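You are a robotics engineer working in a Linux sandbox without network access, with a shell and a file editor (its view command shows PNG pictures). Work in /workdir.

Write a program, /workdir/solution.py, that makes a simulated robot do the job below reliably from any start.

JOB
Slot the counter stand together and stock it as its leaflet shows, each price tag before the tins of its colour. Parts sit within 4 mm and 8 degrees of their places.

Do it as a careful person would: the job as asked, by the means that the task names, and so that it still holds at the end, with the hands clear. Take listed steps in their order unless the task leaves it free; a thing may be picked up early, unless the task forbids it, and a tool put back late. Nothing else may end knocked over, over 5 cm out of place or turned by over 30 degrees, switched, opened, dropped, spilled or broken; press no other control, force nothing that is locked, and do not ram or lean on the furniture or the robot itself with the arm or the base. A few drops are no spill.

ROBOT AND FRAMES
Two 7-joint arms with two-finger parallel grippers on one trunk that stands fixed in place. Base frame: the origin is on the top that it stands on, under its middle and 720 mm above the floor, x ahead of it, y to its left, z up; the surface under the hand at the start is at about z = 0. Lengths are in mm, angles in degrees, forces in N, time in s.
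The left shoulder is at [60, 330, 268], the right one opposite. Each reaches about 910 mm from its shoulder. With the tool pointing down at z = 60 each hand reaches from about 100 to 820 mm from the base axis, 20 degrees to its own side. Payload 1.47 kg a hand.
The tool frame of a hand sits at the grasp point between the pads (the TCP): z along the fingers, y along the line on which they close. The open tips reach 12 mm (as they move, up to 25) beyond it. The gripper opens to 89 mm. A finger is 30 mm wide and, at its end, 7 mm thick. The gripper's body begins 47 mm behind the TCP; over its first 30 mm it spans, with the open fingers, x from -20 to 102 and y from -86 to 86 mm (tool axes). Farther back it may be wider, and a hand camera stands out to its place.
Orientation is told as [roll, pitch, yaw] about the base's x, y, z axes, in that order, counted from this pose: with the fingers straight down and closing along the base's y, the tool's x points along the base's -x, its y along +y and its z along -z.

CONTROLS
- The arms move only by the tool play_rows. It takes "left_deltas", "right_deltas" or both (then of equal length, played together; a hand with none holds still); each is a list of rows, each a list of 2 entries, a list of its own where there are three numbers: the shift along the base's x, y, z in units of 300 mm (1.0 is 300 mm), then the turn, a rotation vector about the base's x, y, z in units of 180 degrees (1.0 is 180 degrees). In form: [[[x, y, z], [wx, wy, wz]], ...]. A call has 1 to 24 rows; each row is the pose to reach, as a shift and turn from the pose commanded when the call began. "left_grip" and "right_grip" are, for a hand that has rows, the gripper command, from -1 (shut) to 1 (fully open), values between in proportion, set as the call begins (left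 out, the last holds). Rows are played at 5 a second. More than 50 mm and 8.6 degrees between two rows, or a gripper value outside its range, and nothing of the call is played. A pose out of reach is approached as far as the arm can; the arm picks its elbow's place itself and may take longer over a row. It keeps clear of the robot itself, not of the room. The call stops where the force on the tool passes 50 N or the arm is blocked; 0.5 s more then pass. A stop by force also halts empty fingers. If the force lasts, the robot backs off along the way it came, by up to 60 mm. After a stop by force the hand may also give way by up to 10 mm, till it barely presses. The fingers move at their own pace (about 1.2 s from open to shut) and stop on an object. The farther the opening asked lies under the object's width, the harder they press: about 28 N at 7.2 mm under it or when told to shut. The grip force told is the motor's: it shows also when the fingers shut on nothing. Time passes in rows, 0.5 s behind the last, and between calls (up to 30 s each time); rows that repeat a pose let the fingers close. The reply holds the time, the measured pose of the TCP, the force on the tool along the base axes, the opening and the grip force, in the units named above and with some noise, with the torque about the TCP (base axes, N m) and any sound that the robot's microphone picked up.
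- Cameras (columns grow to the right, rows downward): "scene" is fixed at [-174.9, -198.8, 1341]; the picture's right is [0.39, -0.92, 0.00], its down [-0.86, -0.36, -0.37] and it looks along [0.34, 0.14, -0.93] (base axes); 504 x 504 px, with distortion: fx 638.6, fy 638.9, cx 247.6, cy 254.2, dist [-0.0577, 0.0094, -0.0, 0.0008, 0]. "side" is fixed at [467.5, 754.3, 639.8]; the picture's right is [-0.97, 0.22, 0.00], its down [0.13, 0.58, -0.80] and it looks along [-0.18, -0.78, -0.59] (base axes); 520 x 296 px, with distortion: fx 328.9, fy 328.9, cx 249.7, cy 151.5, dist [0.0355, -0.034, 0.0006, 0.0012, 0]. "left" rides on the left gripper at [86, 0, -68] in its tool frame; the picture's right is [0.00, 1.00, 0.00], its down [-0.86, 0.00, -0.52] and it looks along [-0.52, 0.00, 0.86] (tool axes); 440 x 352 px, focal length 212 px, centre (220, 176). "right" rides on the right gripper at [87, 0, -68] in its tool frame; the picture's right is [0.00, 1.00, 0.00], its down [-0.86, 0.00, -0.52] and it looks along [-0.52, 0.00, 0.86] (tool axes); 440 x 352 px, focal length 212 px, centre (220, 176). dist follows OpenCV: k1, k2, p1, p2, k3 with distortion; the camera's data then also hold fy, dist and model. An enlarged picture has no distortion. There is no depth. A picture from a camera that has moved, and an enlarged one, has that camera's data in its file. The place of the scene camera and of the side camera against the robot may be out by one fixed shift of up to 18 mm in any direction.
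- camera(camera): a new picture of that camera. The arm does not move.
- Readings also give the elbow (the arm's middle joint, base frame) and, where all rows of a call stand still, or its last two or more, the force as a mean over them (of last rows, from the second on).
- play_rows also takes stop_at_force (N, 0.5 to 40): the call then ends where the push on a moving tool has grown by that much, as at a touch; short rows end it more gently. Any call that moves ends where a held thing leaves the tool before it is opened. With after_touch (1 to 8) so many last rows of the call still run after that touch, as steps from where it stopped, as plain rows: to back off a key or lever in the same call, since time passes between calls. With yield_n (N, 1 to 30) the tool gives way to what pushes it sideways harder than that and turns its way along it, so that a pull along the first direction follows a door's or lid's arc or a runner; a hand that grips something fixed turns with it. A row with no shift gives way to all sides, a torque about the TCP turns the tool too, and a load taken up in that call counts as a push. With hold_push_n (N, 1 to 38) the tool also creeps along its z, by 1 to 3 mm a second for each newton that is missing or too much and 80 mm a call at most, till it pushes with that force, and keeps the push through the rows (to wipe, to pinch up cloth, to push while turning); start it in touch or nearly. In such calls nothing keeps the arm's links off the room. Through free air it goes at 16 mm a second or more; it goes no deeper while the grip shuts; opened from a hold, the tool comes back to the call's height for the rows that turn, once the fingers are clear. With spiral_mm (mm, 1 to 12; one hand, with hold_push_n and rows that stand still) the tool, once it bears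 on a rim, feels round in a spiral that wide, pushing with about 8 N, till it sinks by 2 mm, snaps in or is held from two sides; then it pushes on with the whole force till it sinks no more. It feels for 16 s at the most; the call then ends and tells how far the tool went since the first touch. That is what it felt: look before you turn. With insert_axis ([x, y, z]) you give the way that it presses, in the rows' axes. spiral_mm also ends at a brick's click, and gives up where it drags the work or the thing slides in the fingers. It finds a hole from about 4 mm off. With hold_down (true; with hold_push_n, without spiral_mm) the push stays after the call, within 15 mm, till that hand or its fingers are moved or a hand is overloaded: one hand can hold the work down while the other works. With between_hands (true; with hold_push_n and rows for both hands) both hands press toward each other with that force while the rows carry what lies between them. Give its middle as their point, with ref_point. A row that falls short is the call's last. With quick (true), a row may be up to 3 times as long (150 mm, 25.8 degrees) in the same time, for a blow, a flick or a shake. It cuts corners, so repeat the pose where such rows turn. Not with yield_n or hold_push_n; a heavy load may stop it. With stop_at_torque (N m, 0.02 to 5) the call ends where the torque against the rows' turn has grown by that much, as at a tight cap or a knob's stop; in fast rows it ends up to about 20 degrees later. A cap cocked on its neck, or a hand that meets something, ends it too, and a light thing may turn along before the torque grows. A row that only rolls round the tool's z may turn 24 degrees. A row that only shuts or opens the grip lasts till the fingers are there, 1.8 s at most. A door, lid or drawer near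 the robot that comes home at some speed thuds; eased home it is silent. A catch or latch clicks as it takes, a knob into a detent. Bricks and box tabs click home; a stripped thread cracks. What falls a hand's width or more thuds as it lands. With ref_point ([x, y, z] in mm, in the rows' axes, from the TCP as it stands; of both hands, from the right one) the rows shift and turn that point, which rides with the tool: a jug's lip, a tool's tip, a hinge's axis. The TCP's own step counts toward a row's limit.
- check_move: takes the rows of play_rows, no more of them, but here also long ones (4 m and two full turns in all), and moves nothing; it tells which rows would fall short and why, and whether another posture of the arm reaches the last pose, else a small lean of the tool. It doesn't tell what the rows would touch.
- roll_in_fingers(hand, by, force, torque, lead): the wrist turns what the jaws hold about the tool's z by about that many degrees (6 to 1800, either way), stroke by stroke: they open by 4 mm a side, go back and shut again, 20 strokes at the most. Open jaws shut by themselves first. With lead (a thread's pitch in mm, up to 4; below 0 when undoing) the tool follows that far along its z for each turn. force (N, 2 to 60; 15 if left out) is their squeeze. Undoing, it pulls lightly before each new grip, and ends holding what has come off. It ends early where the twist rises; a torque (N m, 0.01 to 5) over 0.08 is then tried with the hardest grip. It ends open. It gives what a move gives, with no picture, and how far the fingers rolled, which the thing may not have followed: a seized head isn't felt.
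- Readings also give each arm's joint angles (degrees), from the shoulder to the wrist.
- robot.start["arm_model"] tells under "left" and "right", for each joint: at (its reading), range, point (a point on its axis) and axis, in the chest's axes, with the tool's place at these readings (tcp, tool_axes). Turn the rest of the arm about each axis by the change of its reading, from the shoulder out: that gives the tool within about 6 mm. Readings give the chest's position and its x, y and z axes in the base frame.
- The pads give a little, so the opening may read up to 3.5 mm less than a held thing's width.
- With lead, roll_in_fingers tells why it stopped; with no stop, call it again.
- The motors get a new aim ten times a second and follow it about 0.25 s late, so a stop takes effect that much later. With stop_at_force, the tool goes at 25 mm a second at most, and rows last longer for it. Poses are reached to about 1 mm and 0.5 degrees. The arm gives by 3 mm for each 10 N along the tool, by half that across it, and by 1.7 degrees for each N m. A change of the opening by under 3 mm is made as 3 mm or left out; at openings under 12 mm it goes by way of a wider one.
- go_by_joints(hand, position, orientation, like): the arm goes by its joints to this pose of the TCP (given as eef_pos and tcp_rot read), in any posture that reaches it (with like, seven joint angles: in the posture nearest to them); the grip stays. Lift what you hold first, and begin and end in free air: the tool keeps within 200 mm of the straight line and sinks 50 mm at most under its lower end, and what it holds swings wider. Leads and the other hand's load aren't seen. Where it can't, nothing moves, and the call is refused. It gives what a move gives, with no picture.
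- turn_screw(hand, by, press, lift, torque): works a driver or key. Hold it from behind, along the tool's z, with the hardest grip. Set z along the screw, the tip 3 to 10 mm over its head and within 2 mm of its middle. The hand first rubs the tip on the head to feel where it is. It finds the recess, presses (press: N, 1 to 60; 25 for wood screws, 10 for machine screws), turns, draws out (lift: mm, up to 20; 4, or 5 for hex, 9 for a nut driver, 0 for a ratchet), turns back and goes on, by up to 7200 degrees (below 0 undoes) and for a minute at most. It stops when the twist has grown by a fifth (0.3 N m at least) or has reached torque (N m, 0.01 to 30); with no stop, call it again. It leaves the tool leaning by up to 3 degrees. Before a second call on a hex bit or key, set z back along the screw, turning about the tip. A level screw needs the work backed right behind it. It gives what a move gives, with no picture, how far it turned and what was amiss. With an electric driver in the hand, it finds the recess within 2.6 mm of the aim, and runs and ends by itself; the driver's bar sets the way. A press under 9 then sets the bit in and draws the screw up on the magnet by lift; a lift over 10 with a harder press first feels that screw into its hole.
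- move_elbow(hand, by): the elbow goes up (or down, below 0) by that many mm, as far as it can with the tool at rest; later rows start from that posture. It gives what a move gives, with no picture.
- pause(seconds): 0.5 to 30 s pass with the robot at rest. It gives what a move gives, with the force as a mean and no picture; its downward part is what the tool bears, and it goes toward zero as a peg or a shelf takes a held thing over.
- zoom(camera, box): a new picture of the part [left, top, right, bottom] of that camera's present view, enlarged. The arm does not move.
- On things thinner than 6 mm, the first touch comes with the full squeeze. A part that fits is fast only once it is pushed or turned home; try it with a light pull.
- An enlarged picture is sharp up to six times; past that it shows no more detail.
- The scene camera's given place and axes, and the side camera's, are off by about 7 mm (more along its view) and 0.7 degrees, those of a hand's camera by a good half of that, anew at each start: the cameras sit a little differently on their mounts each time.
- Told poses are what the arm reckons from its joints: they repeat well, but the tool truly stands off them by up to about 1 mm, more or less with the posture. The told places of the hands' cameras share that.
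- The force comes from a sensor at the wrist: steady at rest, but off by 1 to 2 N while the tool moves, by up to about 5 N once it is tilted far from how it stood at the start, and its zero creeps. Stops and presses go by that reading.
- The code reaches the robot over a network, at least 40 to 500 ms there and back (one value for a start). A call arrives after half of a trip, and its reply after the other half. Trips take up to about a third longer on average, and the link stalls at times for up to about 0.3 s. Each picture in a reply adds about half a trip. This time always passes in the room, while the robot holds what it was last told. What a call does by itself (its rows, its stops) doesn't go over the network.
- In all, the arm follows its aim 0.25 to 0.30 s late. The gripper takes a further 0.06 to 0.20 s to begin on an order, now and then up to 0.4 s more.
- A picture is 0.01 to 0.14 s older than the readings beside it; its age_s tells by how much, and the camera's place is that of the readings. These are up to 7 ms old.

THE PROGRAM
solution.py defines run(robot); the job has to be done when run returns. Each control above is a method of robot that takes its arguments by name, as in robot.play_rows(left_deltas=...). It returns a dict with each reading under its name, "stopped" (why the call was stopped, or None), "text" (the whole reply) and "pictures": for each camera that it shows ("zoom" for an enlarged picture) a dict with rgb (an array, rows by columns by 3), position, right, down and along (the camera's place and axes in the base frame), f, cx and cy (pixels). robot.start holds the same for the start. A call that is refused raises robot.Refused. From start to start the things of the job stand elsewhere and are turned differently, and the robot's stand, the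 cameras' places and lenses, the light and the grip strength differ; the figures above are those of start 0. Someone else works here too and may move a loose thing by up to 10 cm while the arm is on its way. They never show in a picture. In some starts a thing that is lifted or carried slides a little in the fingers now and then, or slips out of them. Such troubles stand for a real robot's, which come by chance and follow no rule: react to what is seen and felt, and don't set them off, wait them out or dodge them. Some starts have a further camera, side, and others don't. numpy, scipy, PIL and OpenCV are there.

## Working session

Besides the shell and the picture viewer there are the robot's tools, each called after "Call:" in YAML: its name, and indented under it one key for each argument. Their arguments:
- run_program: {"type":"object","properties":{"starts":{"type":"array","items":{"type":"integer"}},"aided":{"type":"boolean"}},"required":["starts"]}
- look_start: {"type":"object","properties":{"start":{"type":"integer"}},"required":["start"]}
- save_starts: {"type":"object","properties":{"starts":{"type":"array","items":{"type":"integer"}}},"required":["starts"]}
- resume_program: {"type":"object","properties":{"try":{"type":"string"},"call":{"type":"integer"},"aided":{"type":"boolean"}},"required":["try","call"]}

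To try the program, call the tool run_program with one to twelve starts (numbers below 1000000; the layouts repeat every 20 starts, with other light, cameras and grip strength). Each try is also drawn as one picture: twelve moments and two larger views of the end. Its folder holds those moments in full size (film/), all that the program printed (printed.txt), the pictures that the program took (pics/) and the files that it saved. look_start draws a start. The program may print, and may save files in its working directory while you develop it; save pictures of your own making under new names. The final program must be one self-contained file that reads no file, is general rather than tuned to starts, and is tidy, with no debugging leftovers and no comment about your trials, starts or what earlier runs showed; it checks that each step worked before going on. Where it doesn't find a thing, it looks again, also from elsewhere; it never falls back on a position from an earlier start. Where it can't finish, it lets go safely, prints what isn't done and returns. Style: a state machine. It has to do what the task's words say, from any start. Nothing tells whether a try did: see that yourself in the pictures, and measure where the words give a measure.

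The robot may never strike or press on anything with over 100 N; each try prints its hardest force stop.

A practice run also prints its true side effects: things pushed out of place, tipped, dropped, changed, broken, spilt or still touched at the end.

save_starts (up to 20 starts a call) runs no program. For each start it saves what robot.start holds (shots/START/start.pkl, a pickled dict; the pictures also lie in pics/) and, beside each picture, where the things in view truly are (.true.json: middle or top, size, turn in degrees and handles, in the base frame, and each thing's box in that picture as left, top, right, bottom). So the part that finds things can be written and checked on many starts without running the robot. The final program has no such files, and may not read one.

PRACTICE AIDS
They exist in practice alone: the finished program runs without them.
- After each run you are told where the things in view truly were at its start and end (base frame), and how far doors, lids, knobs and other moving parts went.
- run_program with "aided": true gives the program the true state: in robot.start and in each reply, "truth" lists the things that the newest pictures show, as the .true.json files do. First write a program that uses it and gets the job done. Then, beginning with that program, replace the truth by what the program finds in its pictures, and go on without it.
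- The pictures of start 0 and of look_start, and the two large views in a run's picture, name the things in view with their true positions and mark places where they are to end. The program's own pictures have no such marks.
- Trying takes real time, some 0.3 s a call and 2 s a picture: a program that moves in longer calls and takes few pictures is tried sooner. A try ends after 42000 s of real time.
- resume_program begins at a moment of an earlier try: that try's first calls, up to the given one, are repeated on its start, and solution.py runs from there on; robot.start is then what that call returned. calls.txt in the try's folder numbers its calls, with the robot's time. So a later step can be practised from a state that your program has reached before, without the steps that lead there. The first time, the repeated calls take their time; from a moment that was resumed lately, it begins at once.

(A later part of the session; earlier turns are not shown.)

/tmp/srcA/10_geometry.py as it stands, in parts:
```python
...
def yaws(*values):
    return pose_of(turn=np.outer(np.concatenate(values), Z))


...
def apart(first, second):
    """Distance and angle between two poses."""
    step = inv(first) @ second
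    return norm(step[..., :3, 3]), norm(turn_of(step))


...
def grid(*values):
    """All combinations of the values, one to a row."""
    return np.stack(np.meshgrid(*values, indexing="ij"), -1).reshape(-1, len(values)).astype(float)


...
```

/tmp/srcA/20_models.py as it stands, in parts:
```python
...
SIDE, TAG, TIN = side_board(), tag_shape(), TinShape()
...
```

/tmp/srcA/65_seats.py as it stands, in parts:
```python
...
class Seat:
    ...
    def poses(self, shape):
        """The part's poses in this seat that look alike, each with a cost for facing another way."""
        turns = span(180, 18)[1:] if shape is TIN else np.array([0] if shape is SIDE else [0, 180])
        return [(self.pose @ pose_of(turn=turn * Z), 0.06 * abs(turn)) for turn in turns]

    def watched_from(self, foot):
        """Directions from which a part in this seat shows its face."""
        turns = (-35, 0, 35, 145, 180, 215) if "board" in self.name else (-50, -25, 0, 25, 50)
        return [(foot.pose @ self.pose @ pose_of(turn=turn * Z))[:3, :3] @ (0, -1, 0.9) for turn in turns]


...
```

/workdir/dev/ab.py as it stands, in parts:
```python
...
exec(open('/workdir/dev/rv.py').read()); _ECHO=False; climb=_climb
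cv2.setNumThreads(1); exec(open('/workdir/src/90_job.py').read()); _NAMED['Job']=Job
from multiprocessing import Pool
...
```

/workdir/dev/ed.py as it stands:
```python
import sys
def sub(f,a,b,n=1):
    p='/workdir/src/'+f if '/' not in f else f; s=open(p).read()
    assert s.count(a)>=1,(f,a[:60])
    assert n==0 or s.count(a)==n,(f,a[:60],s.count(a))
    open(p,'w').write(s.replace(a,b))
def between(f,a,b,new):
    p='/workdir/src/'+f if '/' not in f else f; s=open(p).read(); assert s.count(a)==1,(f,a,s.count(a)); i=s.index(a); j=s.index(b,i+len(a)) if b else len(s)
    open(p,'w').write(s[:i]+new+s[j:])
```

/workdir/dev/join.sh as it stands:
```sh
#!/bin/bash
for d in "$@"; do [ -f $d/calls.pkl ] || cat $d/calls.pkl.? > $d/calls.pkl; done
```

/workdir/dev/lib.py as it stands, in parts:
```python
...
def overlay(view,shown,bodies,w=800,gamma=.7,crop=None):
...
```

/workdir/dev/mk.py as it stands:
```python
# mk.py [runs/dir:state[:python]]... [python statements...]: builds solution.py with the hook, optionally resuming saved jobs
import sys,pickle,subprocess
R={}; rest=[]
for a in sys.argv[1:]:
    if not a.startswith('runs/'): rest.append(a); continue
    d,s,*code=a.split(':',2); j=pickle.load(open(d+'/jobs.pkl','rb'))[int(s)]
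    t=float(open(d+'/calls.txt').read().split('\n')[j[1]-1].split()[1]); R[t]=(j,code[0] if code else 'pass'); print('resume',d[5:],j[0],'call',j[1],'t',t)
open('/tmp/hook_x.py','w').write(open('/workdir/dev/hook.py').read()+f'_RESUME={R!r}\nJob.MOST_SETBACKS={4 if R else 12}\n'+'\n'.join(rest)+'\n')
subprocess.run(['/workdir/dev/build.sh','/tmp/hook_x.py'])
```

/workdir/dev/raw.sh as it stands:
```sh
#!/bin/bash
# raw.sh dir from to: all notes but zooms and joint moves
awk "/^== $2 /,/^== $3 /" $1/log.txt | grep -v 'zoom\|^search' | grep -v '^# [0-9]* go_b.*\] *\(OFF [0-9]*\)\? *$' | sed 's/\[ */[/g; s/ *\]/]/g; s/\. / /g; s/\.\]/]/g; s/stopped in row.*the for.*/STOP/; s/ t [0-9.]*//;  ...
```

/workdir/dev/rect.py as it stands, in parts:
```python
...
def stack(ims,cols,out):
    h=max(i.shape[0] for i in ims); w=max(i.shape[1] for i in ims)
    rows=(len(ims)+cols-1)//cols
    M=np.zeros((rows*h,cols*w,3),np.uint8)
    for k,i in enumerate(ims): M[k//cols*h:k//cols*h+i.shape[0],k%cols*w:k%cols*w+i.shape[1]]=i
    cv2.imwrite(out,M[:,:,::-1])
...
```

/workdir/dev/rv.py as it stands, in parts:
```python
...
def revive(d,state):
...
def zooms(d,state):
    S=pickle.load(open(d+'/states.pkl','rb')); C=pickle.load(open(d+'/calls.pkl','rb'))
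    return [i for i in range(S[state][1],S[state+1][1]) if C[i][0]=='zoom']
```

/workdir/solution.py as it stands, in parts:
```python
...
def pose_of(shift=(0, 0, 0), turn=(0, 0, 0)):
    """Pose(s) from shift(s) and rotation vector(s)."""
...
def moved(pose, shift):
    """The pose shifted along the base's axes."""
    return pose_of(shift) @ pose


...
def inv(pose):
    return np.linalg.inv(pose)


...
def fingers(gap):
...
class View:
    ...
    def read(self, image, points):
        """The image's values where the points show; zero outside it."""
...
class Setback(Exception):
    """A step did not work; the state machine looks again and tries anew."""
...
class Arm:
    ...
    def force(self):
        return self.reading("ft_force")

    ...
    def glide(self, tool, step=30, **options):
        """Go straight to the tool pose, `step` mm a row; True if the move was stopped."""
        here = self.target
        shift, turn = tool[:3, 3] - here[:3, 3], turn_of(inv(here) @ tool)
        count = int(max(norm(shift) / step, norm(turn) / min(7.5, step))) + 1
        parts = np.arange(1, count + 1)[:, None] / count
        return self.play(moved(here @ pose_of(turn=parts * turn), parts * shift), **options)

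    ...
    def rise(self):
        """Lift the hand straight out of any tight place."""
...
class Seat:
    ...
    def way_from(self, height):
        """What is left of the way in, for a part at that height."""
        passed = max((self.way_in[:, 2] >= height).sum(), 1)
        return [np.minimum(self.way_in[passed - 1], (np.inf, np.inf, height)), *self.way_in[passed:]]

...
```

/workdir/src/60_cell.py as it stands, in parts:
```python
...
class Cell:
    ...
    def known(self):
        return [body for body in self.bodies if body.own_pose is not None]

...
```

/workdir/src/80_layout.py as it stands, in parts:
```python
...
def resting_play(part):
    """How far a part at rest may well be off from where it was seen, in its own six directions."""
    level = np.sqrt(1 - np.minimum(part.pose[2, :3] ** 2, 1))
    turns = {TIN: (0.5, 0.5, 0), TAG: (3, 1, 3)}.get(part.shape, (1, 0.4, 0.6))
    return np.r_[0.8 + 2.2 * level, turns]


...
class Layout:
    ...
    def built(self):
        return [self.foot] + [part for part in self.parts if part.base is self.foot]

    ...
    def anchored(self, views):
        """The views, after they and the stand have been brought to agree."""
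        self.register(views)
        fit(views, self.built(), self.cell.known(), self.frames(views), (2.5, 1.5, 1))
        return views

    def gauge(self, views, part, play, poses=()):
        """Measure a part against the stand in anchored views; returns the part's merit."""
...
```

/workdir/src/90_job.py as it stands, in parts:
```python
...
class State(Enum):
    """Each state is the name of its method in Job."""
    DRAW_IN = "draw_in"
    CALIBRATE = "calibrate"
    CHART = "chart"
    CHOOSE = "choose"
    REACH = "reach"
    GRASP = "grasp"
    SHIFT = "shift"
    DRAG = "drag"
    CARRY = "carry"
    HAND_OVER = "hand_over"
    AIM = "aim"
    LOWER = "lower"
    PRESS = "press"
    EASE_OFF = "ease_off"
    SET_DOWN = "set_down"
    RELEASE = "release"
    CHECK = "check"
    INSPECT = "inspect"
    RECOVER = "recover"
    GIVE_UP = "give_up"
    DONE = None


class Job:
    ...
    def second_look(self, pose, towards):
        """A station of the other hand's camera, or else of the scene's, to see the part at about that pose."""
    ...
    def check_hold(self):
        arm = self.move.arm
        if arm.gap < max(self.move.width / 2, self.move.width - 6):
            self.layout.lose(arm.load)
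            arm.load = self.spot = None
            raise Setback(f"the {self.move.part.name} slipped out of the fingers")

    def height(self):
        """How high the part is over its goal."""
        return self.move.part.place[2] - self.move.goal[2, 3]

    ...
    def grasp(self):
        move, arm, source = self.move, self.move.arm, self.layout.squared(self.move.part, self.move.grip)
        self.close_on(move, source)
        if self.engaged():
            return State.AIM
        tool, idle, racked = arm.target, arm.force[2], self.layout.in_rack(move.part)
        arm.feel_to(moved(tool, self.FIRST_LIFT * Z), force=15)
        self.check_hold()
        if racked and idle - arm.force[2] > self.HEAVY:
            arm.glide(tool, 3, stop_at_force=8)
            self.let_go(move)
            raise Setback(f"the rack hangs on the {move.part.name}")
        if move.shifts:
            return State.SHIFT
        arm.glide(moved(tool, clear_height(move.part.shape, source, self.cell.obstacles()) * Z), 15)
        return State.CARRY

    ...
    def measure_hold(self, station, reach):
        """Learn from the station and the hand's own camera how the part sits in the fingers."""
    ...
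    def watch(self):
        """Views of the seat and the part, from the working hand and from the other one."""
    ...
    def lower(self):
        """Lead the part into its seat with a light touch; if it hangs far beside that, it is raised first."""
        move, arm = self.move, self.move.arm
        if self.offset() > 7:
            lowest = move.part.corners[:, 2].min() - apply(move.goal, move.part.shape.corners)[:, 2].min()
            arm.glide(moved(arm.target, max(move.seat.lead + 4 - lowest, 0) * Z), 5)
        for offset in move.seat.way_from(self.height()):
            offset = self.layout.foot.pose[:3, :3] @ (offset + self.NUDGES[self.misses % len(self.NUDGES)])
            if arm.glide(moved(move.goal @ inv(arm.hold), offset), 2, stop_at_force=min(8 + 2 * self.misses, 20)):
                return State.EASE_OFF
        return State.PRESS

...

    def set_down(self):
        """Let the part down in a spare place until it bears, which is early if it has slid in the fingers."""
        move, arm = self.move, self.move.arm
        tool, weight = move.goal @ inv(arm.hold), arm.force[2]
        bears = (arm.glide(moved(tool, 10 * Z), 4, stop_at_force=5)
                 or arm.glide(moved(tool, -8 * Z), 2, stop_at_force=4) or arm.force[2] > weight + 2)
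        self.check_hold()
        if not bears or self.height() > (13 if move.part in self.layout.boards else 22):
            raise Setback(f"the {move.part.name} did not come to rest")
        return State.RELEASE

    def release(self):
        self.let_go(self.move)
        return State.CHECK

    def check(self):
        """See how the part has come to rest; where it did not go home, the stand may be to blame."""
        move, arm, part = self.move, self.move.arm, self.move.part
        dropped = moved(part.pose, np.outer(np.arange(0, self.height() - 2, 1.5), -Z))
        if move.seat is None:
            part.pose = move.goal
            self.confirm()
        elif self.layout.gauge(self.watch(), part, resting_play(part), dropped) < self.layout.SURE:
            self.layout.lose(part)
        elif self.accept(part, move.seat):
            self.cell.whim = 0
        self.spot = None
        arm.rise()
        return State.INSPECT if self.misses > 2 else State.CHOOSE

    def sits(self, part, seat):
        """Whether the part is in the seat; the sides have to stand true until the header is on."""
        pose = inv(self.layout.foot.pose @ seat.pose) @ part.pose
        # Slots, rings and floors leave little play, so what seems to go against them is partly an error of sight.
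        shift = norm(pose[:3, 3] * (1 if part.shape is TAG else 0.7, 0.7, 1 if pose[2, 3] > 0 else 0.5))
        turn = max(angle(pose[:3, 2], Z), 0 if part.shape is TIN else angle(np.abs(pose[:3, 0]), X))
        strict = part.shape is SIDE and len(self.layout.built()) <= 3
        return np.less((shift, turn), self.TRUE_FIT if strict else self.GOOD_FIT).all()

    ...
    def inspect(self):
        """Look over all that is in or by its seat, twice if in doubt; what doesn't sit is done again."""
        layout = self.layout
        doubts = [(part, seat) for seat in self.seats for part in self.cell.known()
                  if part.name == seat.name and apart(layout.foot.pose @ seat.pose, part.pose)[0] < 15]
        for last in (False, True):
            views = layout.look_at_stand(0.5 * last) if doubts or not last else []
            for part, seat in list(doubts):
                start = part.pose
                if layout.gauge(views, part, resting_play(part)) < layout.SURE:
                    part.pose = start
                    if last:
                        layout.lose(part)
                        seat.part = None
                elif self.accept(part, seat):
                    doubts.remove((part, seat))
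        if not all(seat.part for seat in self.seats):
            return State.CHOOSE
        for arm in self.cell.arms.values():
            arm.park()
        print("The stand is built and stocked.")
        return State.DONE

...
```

```bash
cd /workdir && cat > /tmp/e.py <<'E'
exec(open('/workdir/dev/ed.py').read())
between('90_job.py','    def set_down(self):','    def release(self):','''    def set_down(self):
        """Let the part down in a spare place until it bears."""
        move, arm = self.move, self.move.arm
        tool, weight = move.goal @ pose_of(self.nudge()) @ inv(arm.hold), arm.force[2]
        bears = (arm.glide(moved(tool, self.FIRST_LIFT * Z), 4, stop_at_force=5)
                 or arm.glide(moved(tool, -8 * Z), 2, stop_at_force=4) or arm.force[2] > weight + 2)
        self.check_hold()
        if not bears or self.height() > (13 if move.part in self.layout.boards else 22):
            return State.LOOK_AGAIN
        return State.RELEASE

    def look_again(self):
        """Measure a part that did not bear where it should; it may have slid in the fingers."""
        move, pose = self.move, self.move.part.pose
        self.count_miss("come to rest")
        move.arm.rise()
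        self.measure_hold(self.second_look(move.goal, [1.1 * Z + side * pose[:3, 1] for side in (-1, 1)]), 32)
        return State.CARRY

''')
sub('90_job.py','''    SET_DOWN = "set_down"
''','''    SET_DOWN = "set_down"
    LOOK_AGAIN = "look_again"
''')
sub('90_job.py','''        self.check_hold()
        self.misses += 1
        if self.misses >= len(self.NUDGES):
            raise Setback(f"the {self.move.part.name} did not go home")
        self.move.arm.glide''','''        self.count_miss("go home")
        self.move.arm.glide''')
sub('90_job.py','''    def height(self):
''','''    def count_miss(self, aim):
        self.check_hold()
        self.misses += 1
        if self.misses >= len(self.NUDGES):
            raise Setback(f"the {self.move.part.name} did not {aim}")

    def nudge(self):
        return self.NUDGES[self.misses % len(self.NUDGES)]

    def height(self):
''')
sub('90_job.py','''        for offset in move.seat.way_from(self.height()):
            offset = self.layout.foot.pose[:3, :3] @ (offset + self.NUDGES[self.misses % len(self.NUDGES)])
            if arm.glide(moved(move.goal @ inv(arm.hold), offset), 2, stop_at_force=min(8 + 2 * self.misses, 20)):
                return State.EASE_OFF
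''','''        weight, force = arm.force[2], min(8 + 2 * self.misses, 18)
        for offset in move.seat.way_from(self.height()):
            tool = moved(move.goal @ inv(arm.hold), self.layout.foot.pose[:3, :3] @ (offset + self.nudge()))
            if arm.glide(tool, 2, stop_at_force=force) or arm.force[2] > weight + force:
                return State.EASE_OFF
''')
E
python3 /tmp/e.py; cat dev/build.sh; python3 dev/mk.py runs/051_start106:12 runs/051_start108:28 ; python3 -m pyflakes solution.py 2>/dev/null | head
```

```text
#!/bin/bash
cd /workdir; cat src/*.py "$@" > solution.py; python3 -c "import ast;ast.parse(open('solution.py').read())"; wc -l solution.py
2806 solution.py
resume 051_start106 choose call 142 t 311.7
resume 051_start108 choose call 205 t 378.2
```

Call:
resume_program:
  try: "051_start106"
  call: 142

```text
start 106: the program ran to its end; ended at 477 s after 90 calls; force stops 0; side effects: none; picture: runs/052_start106/film.png
truly, at the start (base frame, mm): stand foot middle [267.0, -4.0, 27.0], turned -15.0 degrees; sloping side board middle [315.0, 290.0, 65.0], turned -90.0 degrees; sloping side board middle [359.0, 290.0, 65.0], turned -90.0 degrees; low front board middle [227.0, 290.0, 28.0], turned -90.0 degrees; middle board middle [271.0, 290.0, 32.0], turned -90.0 degrees; header board middle [403.0, 290.0, 86.0], turned -90.0 degrees; strawberry price tag middle [214.0, -339.0, 26.0], turned -90.0 degrees; strawberry wafer tin middle [281.0, -264.0, 52.0], turned -90.0 degrees; strawberry wafer tin middle [356.0, -340.0, 52.0], turned -90.0 degrees; pandan price tag middle [214.0, -187.0, 26.0], turned -90.0 degrees; pandan wafer tin middle [281.0, -340.0, 52.0], turned -90.0 degrees; pandan wafer tin middle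 [356.0, -188.0, 52.0], turned -90.0 degrees; vanilla price tag middle [214.0, -263.0, 26.0], turned -90.0 degrees; vanilla wafer tin middle [281.0, -188.0, 52.0], turned -90.0 degrees; vanilla wafer tin middle [356.0, -264.0, 52.0], turned -90.0 degrees; strawberry wafer multipack middle [501.0, -406.0, 257.0], turned 87.0 degrees
truly, at the end (base frame, mm): stand foot middle [267.0, -5.0, 27.0], turned -15.0 degrees; sloping side board middle [166.0, 22.0, 69.0], turned 75.0 degrees; sloping side board middle [368.0, -29.0, 74.0], turned 75.0 degrees; low front board middle [227.0, 290.0, 28.0], turned -90.0 degrees; middle board middle [271.0, 290.0, 32.0], turned -90.0 degrees; header board middle [403.0, 398.0, 86.0], turned -90.0 degrees; strawberry price tag middle [214.0, -339.0, 26.0], turned -90.0 degrees; strawberry wafer tin middle [281.0, -264.0, 52.0], turned -90.0 degrees; strawberry wafer tin middle [356.0, -340.0, 52.0], turned -90.0 degrees; pandan price tag middle [214.0, -187.0, 26.0], turned -90.0 degrees; pandan wafer tin middle [281.0, -340.0, 52.0], turned -90.0 degrees; pandan wafer tin middle [356.0, -188.0, 52.0], turned -90.0 degrees; vanilla price tag middle [214.0, -263.0, 26.0], turned -90.0 degrees; vanilla wafer tin middle [281.0, -188.0, 52.0], turned -90.0 degrees; vanilla wafer tin middle [356.0, -264.0, 52.0], turned -90.0 degrees; counter stand leaflet middle [594.0, 217.0, 133.0], turned -104.0 degrees
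Setback: the left hand met something.
```

Call:
resume_program:
  try: "051_start108"
  call: 205

```text
start 108: the program ran to its end; ended at 455 s after 45 calls; force stops 0; side effects: none; picture: runs/053_start108/film.png
truly, at the start (base frame, mm): stand foot middle [306.0, -96.0, 27.0], turned -98.0 degrees; sloping side board middle [315.0, 190.0, 65.0], turned -90.0 degrees; sloping side board middle [359.0, 190.0, 65.0], turned -90.0 degrees; low front board middle [227.0, 190.0, 28.0], turned -90.0 degrees; middle board middle [271.0, 190.0, 32.0], turned -90.0 degrees; header board middle [403.0, 190.0, 86.0], turned -90.0 degrees; strawberry price tag middle [203.0, -442.0, 24.0], turned 114.0 degrees; strawberry wafer tin middle [287.0, -380.0, 52.0], turned -90.0 degrees; strawberry wafer tin middle [362.0, -456.0, 52.0], turned -90.0 degrees; pandan price tag middle [211.0, -256.0, 19.0], turned -6.0 degrees; pandan wafer tin middle [287.0, -456.0, 52.0], turned -90.0 degrees; pandan wafer tin middle [362.0, -304.0, 52.0], turned -90.0 degrees; vanilla price tag middle [220.0, -380.0, 26.0], turned -90.0 degrees; vanilla wafer tin middle [287.0, -304.0, 52.0], turned -90.0 degrees; vanilla wafer tin middle [362.0, -380.0, 52.0], turned -90.0 degrees; counter stand leaflet middle [565.0, 73.0, 133.0], turned -92.0 degrees
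truly, at the end (base frame, mm): stand foot middle [306.0, -96.0, 27.0], turned -98.0 degrees; sloping side board middle [320.0, 7.0, 69.0], turned -8.0 degrees; sloping side board middle [291.0, -200.0, 69.0], turned -8.0 degrees; low front board middle [227.0, 190.0, 28.0], turned -90.0 degrees; middle board middle [271.0, 190.0, 32.0], turned -90.0 degrees; header board middle [371.0, -106.0, 138.0], turned -98.0 degrees; strawberry price tag middle [203.0, -442.0, 24.0], turned 114.0 degrees; strawberry wafer tin middle [287.0, -380.0, 52.0], turned -90.0 degrees; strawberry wafer tin middle [362.0, -456.0, 52.0], turned -90.0 degrees; pandan price tag middle [211.0, -256.0, 19.0], turned -6.0 degrees; pandan wafer tin middle [287.0, -456.0, 52.0], turned -90.0 degrees; pandan wafer tin middle [362.0, -304.0, 52.0], turned -90.0 degrees; vanilla price tag middle [220.0, -380.0, 26.0], turned -90.0 degrees; vanilla wafer tin middle [287.0, -304.0, 52.0], turned -90.0 degrees; vanilla wafer tin middle [362.0, -380.0, 52.0], turned -90.0 degrees; counter stand leaflet middle [565.0, 73.0, 133.0], turned -92.0 degrees
truly, parts that move: left full carton flap turns from 0 (shut) to 190 (open) degrees: 243 at the start, 243 to 243 on the way, 243 at the end
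```

```bash
cd /workdir && dev/join.sh runs/052_start106 >/dev/null 2>&1; dev/raw.sh runs/052_start106 0 40
```

```text
== 0 choose 
MOVE header board left cost 76 [403.4 290 85.5 0.1 -0 -90.1] -> [403.6 398.1 85.5 0.1 -0 -90.1] grip [0 0 64.6 0 0 -180]
== 1 reach header board
 follow board rack 0.70 [0.4 -0.8 -0 0 0 -0] [98 84 17]
 confirm header board 0.48 [0.1 -1.2 0 -0.4 -0.2 -0.1] [95 47 24]
== 2 grasp header board
# 9 l [402.9 290.8 195.1] [0.1 0.1 90] F [0 -0.3 0] gap 12.80 
# 10 l [402.1 290.4 149.9] [0.1 0.1 89.9] F [-0.1 -0.7 0] gap 12.80 
# 11 l [402.3 290.4 150.2] [0 0.1 89.9] F [0.1 -0.3 -0.1] gap 4.80 
# 12 l [403.1 290.5 174.6] [0 0.1 89.9] F [-0.3 -0.6 -1.3] gap 4.80 
== 3 shift header board
# 13 l [403.1 329 174.6] [0.2 0.1 89.9] F [-0.2 -0.4 0.3] gap 4.80 STOP
!! SETBACK the left hand met something
== 4 recover header board
# 14 l [402.4 328.7 194.5] [0.1 0 89.9] F [-0.1 -0.5 -1.3] gap 4.80 
== 5 carry header board
== 6 set_down header board
# 17 l [402.7 397.6 174.8] [0.1 0.1 89.9] F [-0.5 -0.6 0.4] gap 4.80 
# 18 l [403.2 397.5 174.8] [0.1 0.1 90] F [0 -0.6 0.4] gap 4.80 STOP
depth 24.69
== 7 look_again header board
# 19 l [402.1 398.3 195] [0.1 0 89.9] F [-0.2 -0.7 -1.2] gap 4.80 
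 measure_hold header board 0.58 [-1.5 0.4 -0.7 0.4 -0.2 -0.3] [86 84 64]
== 8 carry header board
== 9 set_down header board
# 31 l [403.3 403 197.4] [0.5 -0.4 89.9] F [-0.2 -0.4 -1] gap 4.80 
# 32 l [403.5 403.3 174.7] [0.3 0 90] F [0 -0.4 0.5] gap 4.80 STOP
depth 1.05
== 10 release header board
# 33 l [402.5 403.1 174.7] [0.3 0.1 90] F [-0.1 -0.7 -0.1] gap 12.80 
# 34 l [403.3 403.2 220] [0.3 0 90] F [-0.2 -0.3 -0.2] gap 12.80 
== 11 check header board
 confirm header board 0.45 [0.7 -0.2 -0.2 -0.1 0.4 0.4] [96 35 23]
== 12 choose 
MOVE side board left cost 51 [359.4 289.9 64.9 0.2 -0 -90] -> side board grip [56 0 40.1 0 0 -180]
== 13 reach side board
 follow board rack 0.70 [0.3 0.1 -0 0 0 -0] [98 85 32]
 confirm side board 0.67 [-0.6 -0.7 -0.6 -0.1 -0.1 -0.1] [100 75 52]
== 14 grasp side board
# 57 l [358.1 234.8 149.6] [-0.1 0.1 90] F [-0.4 -0.5 -0.1] gap 12.80 
# 58 l [358.5 234.6 104.4] [-0.1 0.1 90] F [-0.1 -0.7 0.3] gap 12.80 
# 59 l [358.5 234.6 104.3] [-0.1 0.1 90] F [-0.2 -0.4 0] gap 4.80 
# 60 l [358.6 234.8 128.3] [-0.2 0.1 90] F [-0.1 -0.6 -0.5] gap 4.80 
# 61 l [358.6 235 159.7] [-0.2 0.1 90] F [-0.1 -0.7 -0.5] gap 4.80 
== 15 carry side board
== 16 aim side board
# 69 l [382.6 24.6 133.1] [-0.1 -0.2 -105.1] F [-0.1 -0.8 -0.4] gap 4.80 
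 gauge side board 0.73 2
hold err [1.1 -0.1 1 -0 0 -0.2]
== 17 lower side board
# 81 l [382.7 23.2 126.1] [-0.1 -0.1 -104.6] F [-0.5 -0.5 -0.3] gap 4.80 
# 82 l [382.7 23.1 117.5] [-0.2 -0.2 -104.7] F [-1.3 -0.1 1.7] gap 4.80 
== 18 press side board
# 83 l [384.1 24.8 109] [-0.2 -0.2 -104.7] F [-0.4 2.4 1.8] gap 5.20 STOP
depth 0.77
== 19 release side board
# 84 l [382.2 23.6 109] [-0.2 -0.2 -104.7] F [-0.4 -0.5 0] gap 12.80 
# 85 l [382.3 23.5 153.9] [-0.2 -0.2 -104.7] F [-0.7 -0.5 -0.1] gap 12.80 
== 20 check side board
 gauge side board 0.56 2
sits side board True [1 1.4 1.1 -1.5 0.2 -0.1]
# 90 l [380.6 21.8 193.6] [-0.2 -0.2 -104.7] F [-0.5 -0.4 -0.2] gap 12.80 
rss 235 cpu 21
```

```bash
cd /workdir && cat > /tmp/a.py <<'E'
exec(open('/workdir/dev/rv.py').read())
d='runs/052_start106'
ims=[]
for st in (16,20):
    job,cell,lay,V=revive(d,st+1)
    z=zooms(d,st); print(z)
    vs=lay.anchored([V[i] for i in z[-2:]])
    ims+=[overlay(v,[job.move.part]+lay.built(),cell.known(),700) for v in vs]
stack(ims,2,'/workdir/my/m.png')
E
python3 /tmp/a.py
```

```text
[68, 71, 80]
[87, 89]
```

View /workdir/my/m.png

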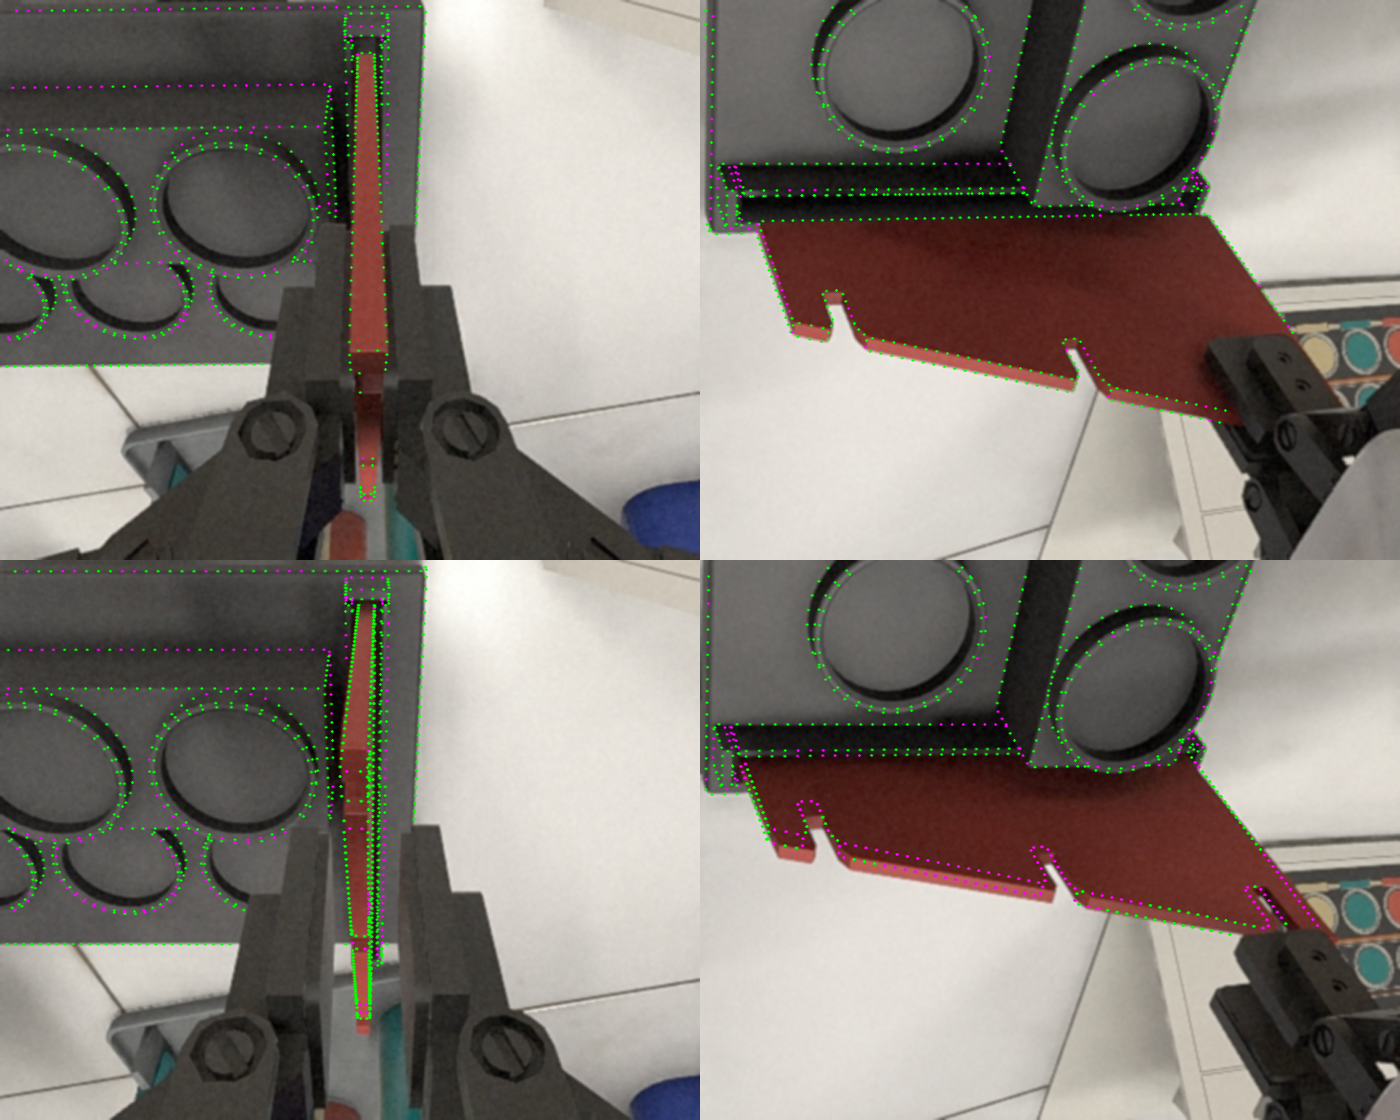

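```bash
cd /workdir && cat dev/ab.py dev/abd.py; grep -n "^def \|^class " src/10_geometry.py; sed -n '/^def span/,/^def frame/p' src/10_geometry.py
```

```text
# ab.py tag [step]: all recorded aim and check measurements again; stores the errors under that tag
import os; os.environ['OMP_NUM_THREADS']=os.environ['OPENBLAS_NUM_THREADS']='1'
exec(open('/workdir/dev/rv.py').read()); _ECHO=False; climb=_climb
cv2.setNumThreads(1); exec(open('/workdir/src/90_job.py').read()); _NAMED['Job']=Job
from multiprocessing import Pool
def one(d):
    J=pickle.load(open(d+'/jobs.pkl','rb')); C=pickle.load(open(d+'/calls.pkl','rb')); S=pickle.load(open(d+'/states.pkl','rb')); out={}
    for s,j in enumerate(J):
        if j[0] not in('check','aim') or j[0]=='aim' and J[s-1][0]!='carry': continue
        job=_revive(j[2],type("R",(),{"calls":[]})); job.accept=lambda *a:False; cell,lay,m=job.cell,job.layout,job.move
        if not m.seat: continue
        cell.call=lambda *a,**k:None; G=[]; st=None
        for name,kw,r in C[S[s][1]:S[s+1][1]]:
            if isinstance(r,str): continue
            cell.readings.update(r)
            if name!='zoom': st=None; continue
            if st is None: st=cell.station(kw['camera']); G.append([])
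            G[-1].append(View(st,unpack(r)['pictures']['zoom'])); at=dict(cell.readings)
        cell.readings=at
        try:
            if j[0]=='aim':
                if len(G)<3: continue
                lay.follow_foot(G.pop(0)); m.part.pose=p0=m.arm.tool@m.arm.hold
                r=lay.gauge(lay.anchored(sum(G,[])),m.part,held_play(m.arm.hold),slid(m.arm.tool,m.arm.hold,16))
            else:
                job.watch=lambda:lay.anchored(sum(G,[])); m.arm.rise=lambda:None; job.check(); p0=lay.foot.pose@m.seat.pose
                if m.part.pose[:3,0]@p0[:3,0]<0: m.part.pose=m.part.pose@pose_of(turn=180*Z)
                r=merit_of(sum(G,[]),m.part,cell.known())
            e=inv(p0)@m.part.pose
            out[d[-12:],s,j[0],m.part.name]=np.r_[r,e[:3,3],angle(e[:3,2],Z),lay.foot.place]
        except Exception as x: print(d[-3:],s,repr(x)[:60]); break
    return out
def report(tag):
    R=pickle.load(open(f'/tmp/ab_{tag}.pkl','rb'))
    for kind in('aim','check'):
        for w in('board','tag','tin'):
            A=np.array([v for k,v in R.items() if k[2]==kind and w in k[3]]); f=lambda a:np.percentile(a,(50,90,100)).round(1)
            print(tag,kind,w,len(A),'merit',A[:,0].mean().round(3),A[:,0].min().round(2),'xy',f(norm(A[:,1:3])),'z',f(abs(A[:,3])),'tilt',f(A[:,4]))
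    F=[]
    for run in {k[0] for k in R}:
        A=np.array([v[5:7] for k,v in R.items() if k[0]==run]); F+=list(norm(np.diff(A,axis=0)))
    print(tag,'foot steps',np.percentile(F,(50,90,97)).round(2))
if __name__=='__main__' and len(sys.argv)>1:
    D=[d for d in sorted(glob.glob('/workdir/runs/*')) if d.split('/')[-1][:3] in ('039','040','049','050') and d[-2:] not in('89','92')]; R={}
    with Pool(2,maxtasksperchild=1) as p:
        for o in p.map(one,D,1): R.update(o)
    pickle.dump(R,open(f'/tmp/ab_{sys.argv[1]}.pkl','wb')); report(sys.argv[1])
import pickle,sys,numpy as np
np.set_printoptions(suppress=True,precision=1)
A,B=[pickle.load(open(f'/tmp/ab_{t}.pkl','rb')) for t in sys.argv[1:3]]
for k in B:
    a,b=A.get(k,B[k]),B[k]; lim=3 if k[2]=='aim' else 1.9
    if max(np.abs(a[1:5]).max(),np.abs(b[1:5]).max())>lim or b[0]<0.35: print(k[0][-3:],*k[1:],'%.2f'%a[0],a[1:5],'%.2f'%b[0],b[1:5])
27:def pose_of(shift=(0, 0, 0), turn=(0, 0, 0)):
38:def yaws(*values):
42:def frame(origin, y_axis, z_axis):
51:def turn_of(pose):
55:def heading(pose):
59:def moved(pose, shift):
64:def apart(first, second):
70:def apply(pose, points):
76:def inv(pose):
80:def norm(vectors):
84:def unit(vectors):
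88:def angle(first, second):
92:def grid(*values):
97:def span(reach, step):
103:class Solid:
146:class Drum(Solid):
159:def box(xs, ys, zs):
163:def slab(outline, ys):
168:def circle(x, y, z, radius, count=36):
173:def dotted(lines, step):
185:class Shape:
def span(reach, step):
    """Values from -reach to reach, with 0 among them."""
    count = int(np.ceil(reach / step))
    return np.linspace(-reach, reach, 2 * count + 1)


class Solid:
    """A convex piece of a shape, given by its corners."""

    def __init__(self, corners):
        self.corners = np.asarray(corners, float)
        self.planes = np.unique(ConvexHull(self.corners).equations.round(5) + 0.0, axis=0)

    def heights(self, points):
        return points @ self.planes[:, :3].T + self.planes[:, 3]

    def distance(self, points):
        over = self.heights(points)
        return norm(np.maximum(over, 0)) + np.minimum(over.max(-1), 0)

    def lines(self):
        on = np.abs(self.heights(self.corners)) < 0.02
        return [self.corners[[i, j]] for i, j in itertools.combinations(range(len(on)), 2)
                if (on[i] & on[j]).sum() >= 2]

    def hides(self, eye, points, grown):
        """Whether the solid, grown by so much, lies between the eye and each point."""
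        start, end = self.heights(eye) - grown, self.heights(points) - grown
        with np.errstate(divide="ignore", invalid="ignore"):
            crossing = start / (start - end)
        enter = np.where(start > 0, crossing, 0).max(-1)
        leave = np.where(end > 0, crossing, 1).min(-1)
        return (enter < leave) & ~((start > 0) & (end > 0)).any(-1)

    def skin(self, step):
        """Points spread over the faces."""
        points = []
        for plane, height in zip(self.planes, self.heights(self.corners).T):
            ring = self.corners[np.abs(height) < 0.02]
            side = ring[1:][np.argmin(norm(ring[1:] - ring[0]))] - ring[0]
            face = frame(ring[0], side, plane[:3])
            flat = apply(inv(face), ring)
            low, size = flat.min(0), np.ptp(flat, axis=0)
            counts = np.maximum(np.round(size / step), 1)
            spots = apply(face, low + size * (grid(*map(np.arange, counts)) + 0.5) / counts)
            points.append(spots[self.heights(spots).max(-1) < 0.05])
        return np.vstack(points)


class Drum(Solid):
    """An upright cylinder."""

    def __init__(self, radius, low, high, x=0, y=0):
        super().__init__(np.vstack([circle(x, y, z, radius, 20)[:-1] for z in (low, high)]))
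        self.middle, self.half = np.array([x, y, (low + high) / 2]), [radius, (high - low) / 2]

    def distance(self, points):
        points = points - self.middle
        over = np.stack([norm(points[..., :2]), np.abs(points[..., 2])], -1) - self.half
        return norm(np.maximum(over, 0)) + np.minimum(over.max(-1), 0)


def box(xs, ys, zs):
    return Solid(grid(xs, ys, zs))


def slab(outline, ys):
    """A convex outline in x and z, drawn out along y."""
    return Solid([(x, y, z) for x, z in outline for y in ys])


def circle(x, y, z, radius, count=36):
    turns = np.linspace(0, 2 * np.pi, count + 1)
    return np.column_stack([x + radius * np.cos(turns), y + radius * np.sin(turns), turns * 0 + z])


def dotted(lines, step):
    """Points along polylines, and the lines' directions there."""
    points, ways = [np.zeros((0, 3))], [np.zeros((0, 3))]
    for line in lines:
        line = np.asarray(line, float)
        for start, end in zip(line[:-1], line[1:]):
            count = int(norm(end - start) / step + 0.6)
            points.append(start + np.outer((np.arange(count) + 0.5) / max(count, 1), end - start))
            ways.append(np.tile(unit(end - start), (count, 1)))
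    return np.vstack(points), np.vstack(ways)


class Shape:
    """Solids (for sight lines and clearance) and the edges that show in a picture."""

    def __init__(self, solids, lines=(), step=4.0):
        self.solids, self.step = solids, step
        self.dots, self.ways = dotted(lines, step)
        self.corners = np.vstack([solid.corners for solid in solids])
        self.low, self.high = self.corners.min(0), self.corners.max(0)

    def edges(self, eye):
        return self.dots, self.ways

    @cached_property
    def skin(self):
        return np.vstack([solid.skin(2.5 * self.step) for solid in self.solids])

    @cached_property
    def feelers(self):
        """Points that stand for the shape when its clearance is reckoned."""
        lines = [line for solid in self.solids for line in solid.lines()]
        return np.vstack([self.corners, dotted(lines, 2 * self.step)[0], self.skin])

    def distance(self, points, within):
        """Distance of each point from the shape; only a lower bound beyond `within`."""
        distance = np.maximum(self.low - points, points - self.high).max(-1)
        near = distance < within
        if near.any():
            distance[near] = np.min([solid.distance(points[near]) for solid in self.solids], 0)
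        return distance

    def hides(self, eye, points, grown):
        hidden = np.zeros(len(points), bool)
        rays = unit(points - eye)
        miss = norm(np.cross((self.low + self.high) / 2 - eye, rays))
        near = miss < norm(self.high - self.low) / 2 + grown + 1
        if near.any():
            hidden[near] = np.any([solid.hides(eye, points[near], grown)
                                   for solid in self.solids], 0)
        return hidden
```

```bash
cd /workdir && cat > /tmp/e.py <<'E'
exec(open('/workdir/dev/ed.py').read())
sub('65_seats.py','''    def watched_from(self, foot):''','''    def snags(self, part, foot):
        """Poses in which the part may be left hanging in this seat, with one end too high or both."""
        home = min((foot.pose @ pose for pose, _ in self.poses(part.shape)), key=lambda pose: apart(pose, part.pose)[1])
        left, right = grid(*[np.arange(0, self.lead, 1.5)] * 2).T
        pitches, bottom = np.degrees(np.arctan2(left - right, 2 * part.shape.high[0])), part.shape.low * Z
        ways = (itertools.product([0 * X], yaws(np.arange(0, 180, 30))[:, :3, 1]) if part.shape is TIN
                else itertools.product(np.outer((-2, 0, 2), X), [Y]))
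        return np.vstack([home @ pose_of(bottom + shift + np.outer(left + right, Z / 2), np.outer(pitches, axis))
                          for shift, axis in ways]) @ pose_of(-bottom)

    def watched_from(self, foot):''')
sub('90_job.py','''        dropped = moved(part.pose, np.outer(np.arange(0, self.height() - 2, 1.5), -Z))
''','')
sub('90_job.py','''        elif self.layout.gauge(self.watch(), part, resting_play(part), dropped) < self.layout.SURE:
''','''        elif not self.shows(self.watch(), part, move.seat):
''')
sub('90_job.py','''                if layout.gauge(views, part, resting_play(part)) < layout.SURE:
''','''                if not self.shows(views, part, seat):
''')
sub('90_job.py','''    def sits(self, part, seat):
''','''    def shows(self, views, part, seat):
        """Measure a part that rests in or by its seat; False if the views don't show it."""
        layout = self.layout
        return layout.gauge(views, part, resting_play(part), seat.snags(part, layout.foot)) > layout.SURE

    def sits(self, part, seat):
''')
E
python3 /tmp/e.py; sed -i "s/in ('039','040','049','050')/in ('039','040','049','050','052')/" dev/ab.py; cat dev/lib.py | head -12; time python3 dev/ab.py C; python3 dev/abd.py B C
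```

```text
import glob,pickle,sys,time,os
sys.path.insert(0,'/workdir/dev')
from rect import stack
for f in sorted(glob.glob('/workdir/src/*.py')): exec(compile(open(f).read(),f,'exec'))
np.set_printoptions(suppress=True,precision=2,linewidth=170)
def six(p): return np.r_[p[:3,3],turn_of(p)]
def overlay(view,shown,bodies,w=800,gamma=.7,crop=None):
    im=(255*(np.clip(view.rgb,0,255)/255)**gamma).astype(np.uint8); o=np.zeros(2)
    if crop is not None:
        px=view.pixels(crop); lo=np.clip(px.min(0)-10,0,view.size-20).astype(int); hi=np.clip(px.max(0)+10,lo+20,view.size).astype(int); im=im[lo[1]:hi[1],lo[0]:hi[0]]; o=lo
    s=w/max(im.shape[:2]); im=cv2.resize(im,None,fx=s,fy=s,interpolation=cv2.INTER_CUBIC if s>1 else cv2.INTER_AREA)
    for b in shown:
C aim board 51 merit 0.676 0.51 xy [0.9 3.4 4.2] z [0.6 1.8 5.2] tilt [0.2 0.5 1. ]
C aim tag 27 merit 0.656 0.54 xy [0.9 2.2 3.1] z [0.7 1.7 2.7] tilt [0.2 0.5 0.6]
C aim tin 55 merit 0.557 0.23 xy [ 0.6  1.3 16.3] z [1.1 1.8 4.7] tilt [0.3 1.  2.7]
C check board 51 merit 0.67 0.52 xy [0.4 1.  2.8] z [0.3 1.2 4.2] tilt [0.3 0.7 3.2]
C check tag 27 merit 0.71 0.64 xy [0.5 1.  1.1] z [0.4 0.9 1.1] tilt [0.4 0.8 1. ]
C check tin 51 merit 0.635 0.46 xy [ 0.7  1.3 10.1] z [0.3 1.1 3.2] tilt [0.2 0.4 7.5]
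C foot steps [0.41 1.24 1.98]
t88 49 aim header board 0.55 [ 3.3  1.2 -0.8  0.4] 0.55 [ 3.3  1.2 -0.8  0.4]
t88 108 aim vanilla tag 0.58 [ 3.1 -0.   1.   0.3] 0.58 [ 3.1 -0.   1.   0.3]
t93 57 check front board 0.70 [-0.4 -0.2  2.3  0.6] 0.70 [-0.4 -0.2  2.3  0.6]
t93 133 check vanilla tin 0.46 [-0.7  0.6  2.1  0.4] 0.46 [-0.7  0.6  2.1  0.4]
t95 50 aim front board 0.76 [3.7 0.2 0.4 0.2] 0.76 [3.7 0.2 0.4 0.2]
t97 27 check side board 0.67 [ 1.  -0.2  2.2  1.4] 0.67 [ 1.  -0.2  2.1  1.4]
t97 41 aim middle board 0.62 [ 3.4 -0.5 -0.1  0. ] 0.62 [ 3.4 -0.5 -0.1  0. ]
t97 122 check strawberry tin 0.58 [0.5 0.3 2.  0.2] 0.58 [0.5 0.3 2.  0.2]
t98 32 aim header board 0.51 [-2.7  0.5 -3.7  0.3] 0.51 [-2.7  0.5 -3.7  0.3]
t98 118 aim pandan tin 0.31 [0.1 0.1 1.1 0.1] 0.31 [0.1 0.1 1.1 0.1]
t98 121 aim pandan tin 0.32 [0.2 0.1 1.  0.1] 0.32 [0.2 0.1 1.  0.1]
t98 124 aim pandan tin 0.23 [0.1 0.4 1.2 0.3] 0.23 [0.1 0.4 1.2 0.3]
112 32 aim header board 0.63 [-0.9  1.  -4.4  0.6] 0.63 [-0.9  1.  -4.4  0.6]
112 41 aim middle board 0.65 [-0.7 -0.6 -5.2  0.2] 0.65 [-0.7 -0.6 -5.2  0.2]
112 53 aim front board 0.70 [ 3.5 -0.  -2.   0.2] 0.70 [ 3.5 -0.  -2.   0.2]
116 32 aim header board 0.53 [-3.6 -0.3  0.8  0.3] 0.53 [-3.6 -0.3  0.8  0.3]
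116 108 check strawberry tin 0.59 [-0.1  0.2 -3.2  0.3] 0.59 [-0.1  0.2 -3.2  0.3]
116 122 check strawberry tin 0.53 [-3.6 -9.5  2.1  7.5] 0.53 [-3.6 -9.5  2.1  7.5]
116 127 aim strawberry tin 0.64 [ 2.6 16.1  4.7  2.7] 0.64 [ 2.6 16.1  4.7  2.7]
t99 32 aim header board 0.58 [4.  1.4 3.2 0.5] 0.58 [4.  1.4 3.2 0.5]
106 20 check side board 0.67 [2.5 1.2 4.2 3.2] 0.67 [2.5 1.2 4.2 3.2]
real	6m43.592s
user	12m52.093s
sys	0m5.627s
```

```bash
cd /workdir && python3 dev/mk.py "runs/052_start106:20:_MORE=2"
```

```text
2820 solution.py
resume 052_start106 check call 227 t 466.5
```

Call:
resume_program:
  try: "052_start106"
  call: 227

```text
start 106: the program ran to its end; ended at 627 s after 74 calls; force stops 0; side effects: none; picture: runs/054_start106/film.png
truly, at the start (base frame, mm): stand foot middle [267.0, -4.0, 27.0], turned -15.0 degrees; sloping side board middle [315.0, 290.0, 65.0], turned -90.0 degrees; sloping side board middle [359.0, 290.0, 65.0], turned -90.0 degrees; low front board middle [227.0, 290.0, 28.0], turned -90.0 degrees; middle board middle [271.0, 290.0, 32.0], turned -90.0 degrees; header board middle [403.0, 290.0, 86.0], turned -90.0 degrees; strawberry price tag middle [214.0, -339.0, 26.0], turned -90.0 degrees; strawberry wafer tin middle [281.0, -264.0, 52.0], turned -90.0 degrees; strawberry wafer tin middle [356.0, -340.0, 52.0], turned -90.0 degrees; pandan price tag middle [214.0, -187.0, 26.0], turned -90.0 degrees; pandan wafer tin middle [281.0, -340.0, 52.0], turned -90.0 degrees; pandan wafer tin middle [356.0, -188.0, 52.0], turned -90.0 degrees; vanilla price tag middle [214.0, -263.0, 26.0], turned -90.0 degrees; vanilla wafer tin middle [281.0, -188.0, 52.0], turned -90.0 degrees; vanilla wafer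 tin middle [356.0, -264.0, 52.0], turned -90.0 degrees; strawberry wafer multipack middle [501.0, -406.0, 257.0], turned 87.0 degrees
truly, at the end (base frame, mm): stand foot middle [266.0, -4.0, 27.0], turned -15.0 degrees; sloping side board middle [165.0, 23.0, 69.0], turned 75.0 degrees; sloping side board middle [368.0, -32.0, 69.0], turned 75.0 degrees; low front board middle [227.0, 290.0, 28.0], turned -90.0 degrees; middle board middle [271.0, 290.0, 32.0], turned -90.0 degrees; header board middle [284.0, 59.0, 138.0], turned -15.0 degrees; strawberry price tag middle [214.0, -339.0, 26.0], turned -90.0 degrees; strawberry wafer tin middle [281.0, -264.0, 52.0], turned -90.0 degrees; strawberry wafer tin middle [356.0, -340.0, 52.0], turned -90.0 degrees; pandan price tag middle [214.0, -187.0, 26.0], turned -90.0 degrees; pandan wafer tin middle [281.0, -340.0, 52.0], turned -90.0 degrees; pandan wafer tin middle [356.0, -188.0, 52.0], turned -90.0 degrees; vanilla price tag middle [214.0, -263.0, 26.0], turned -90.0 degrees; vanilla wafer tin middle [281.0, -188.0, 52.0], turned -90.0 degrees; vanilla wafer tin middle [356.0, -264.0, 52.0], turned -90.0 degrees; board rack middle [315.0, 290.0, 13.0], turned -90.0 degrees
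```

```bash
cd /workdir && python3 dev/mk.py
```

```text
2820 solution.py
```

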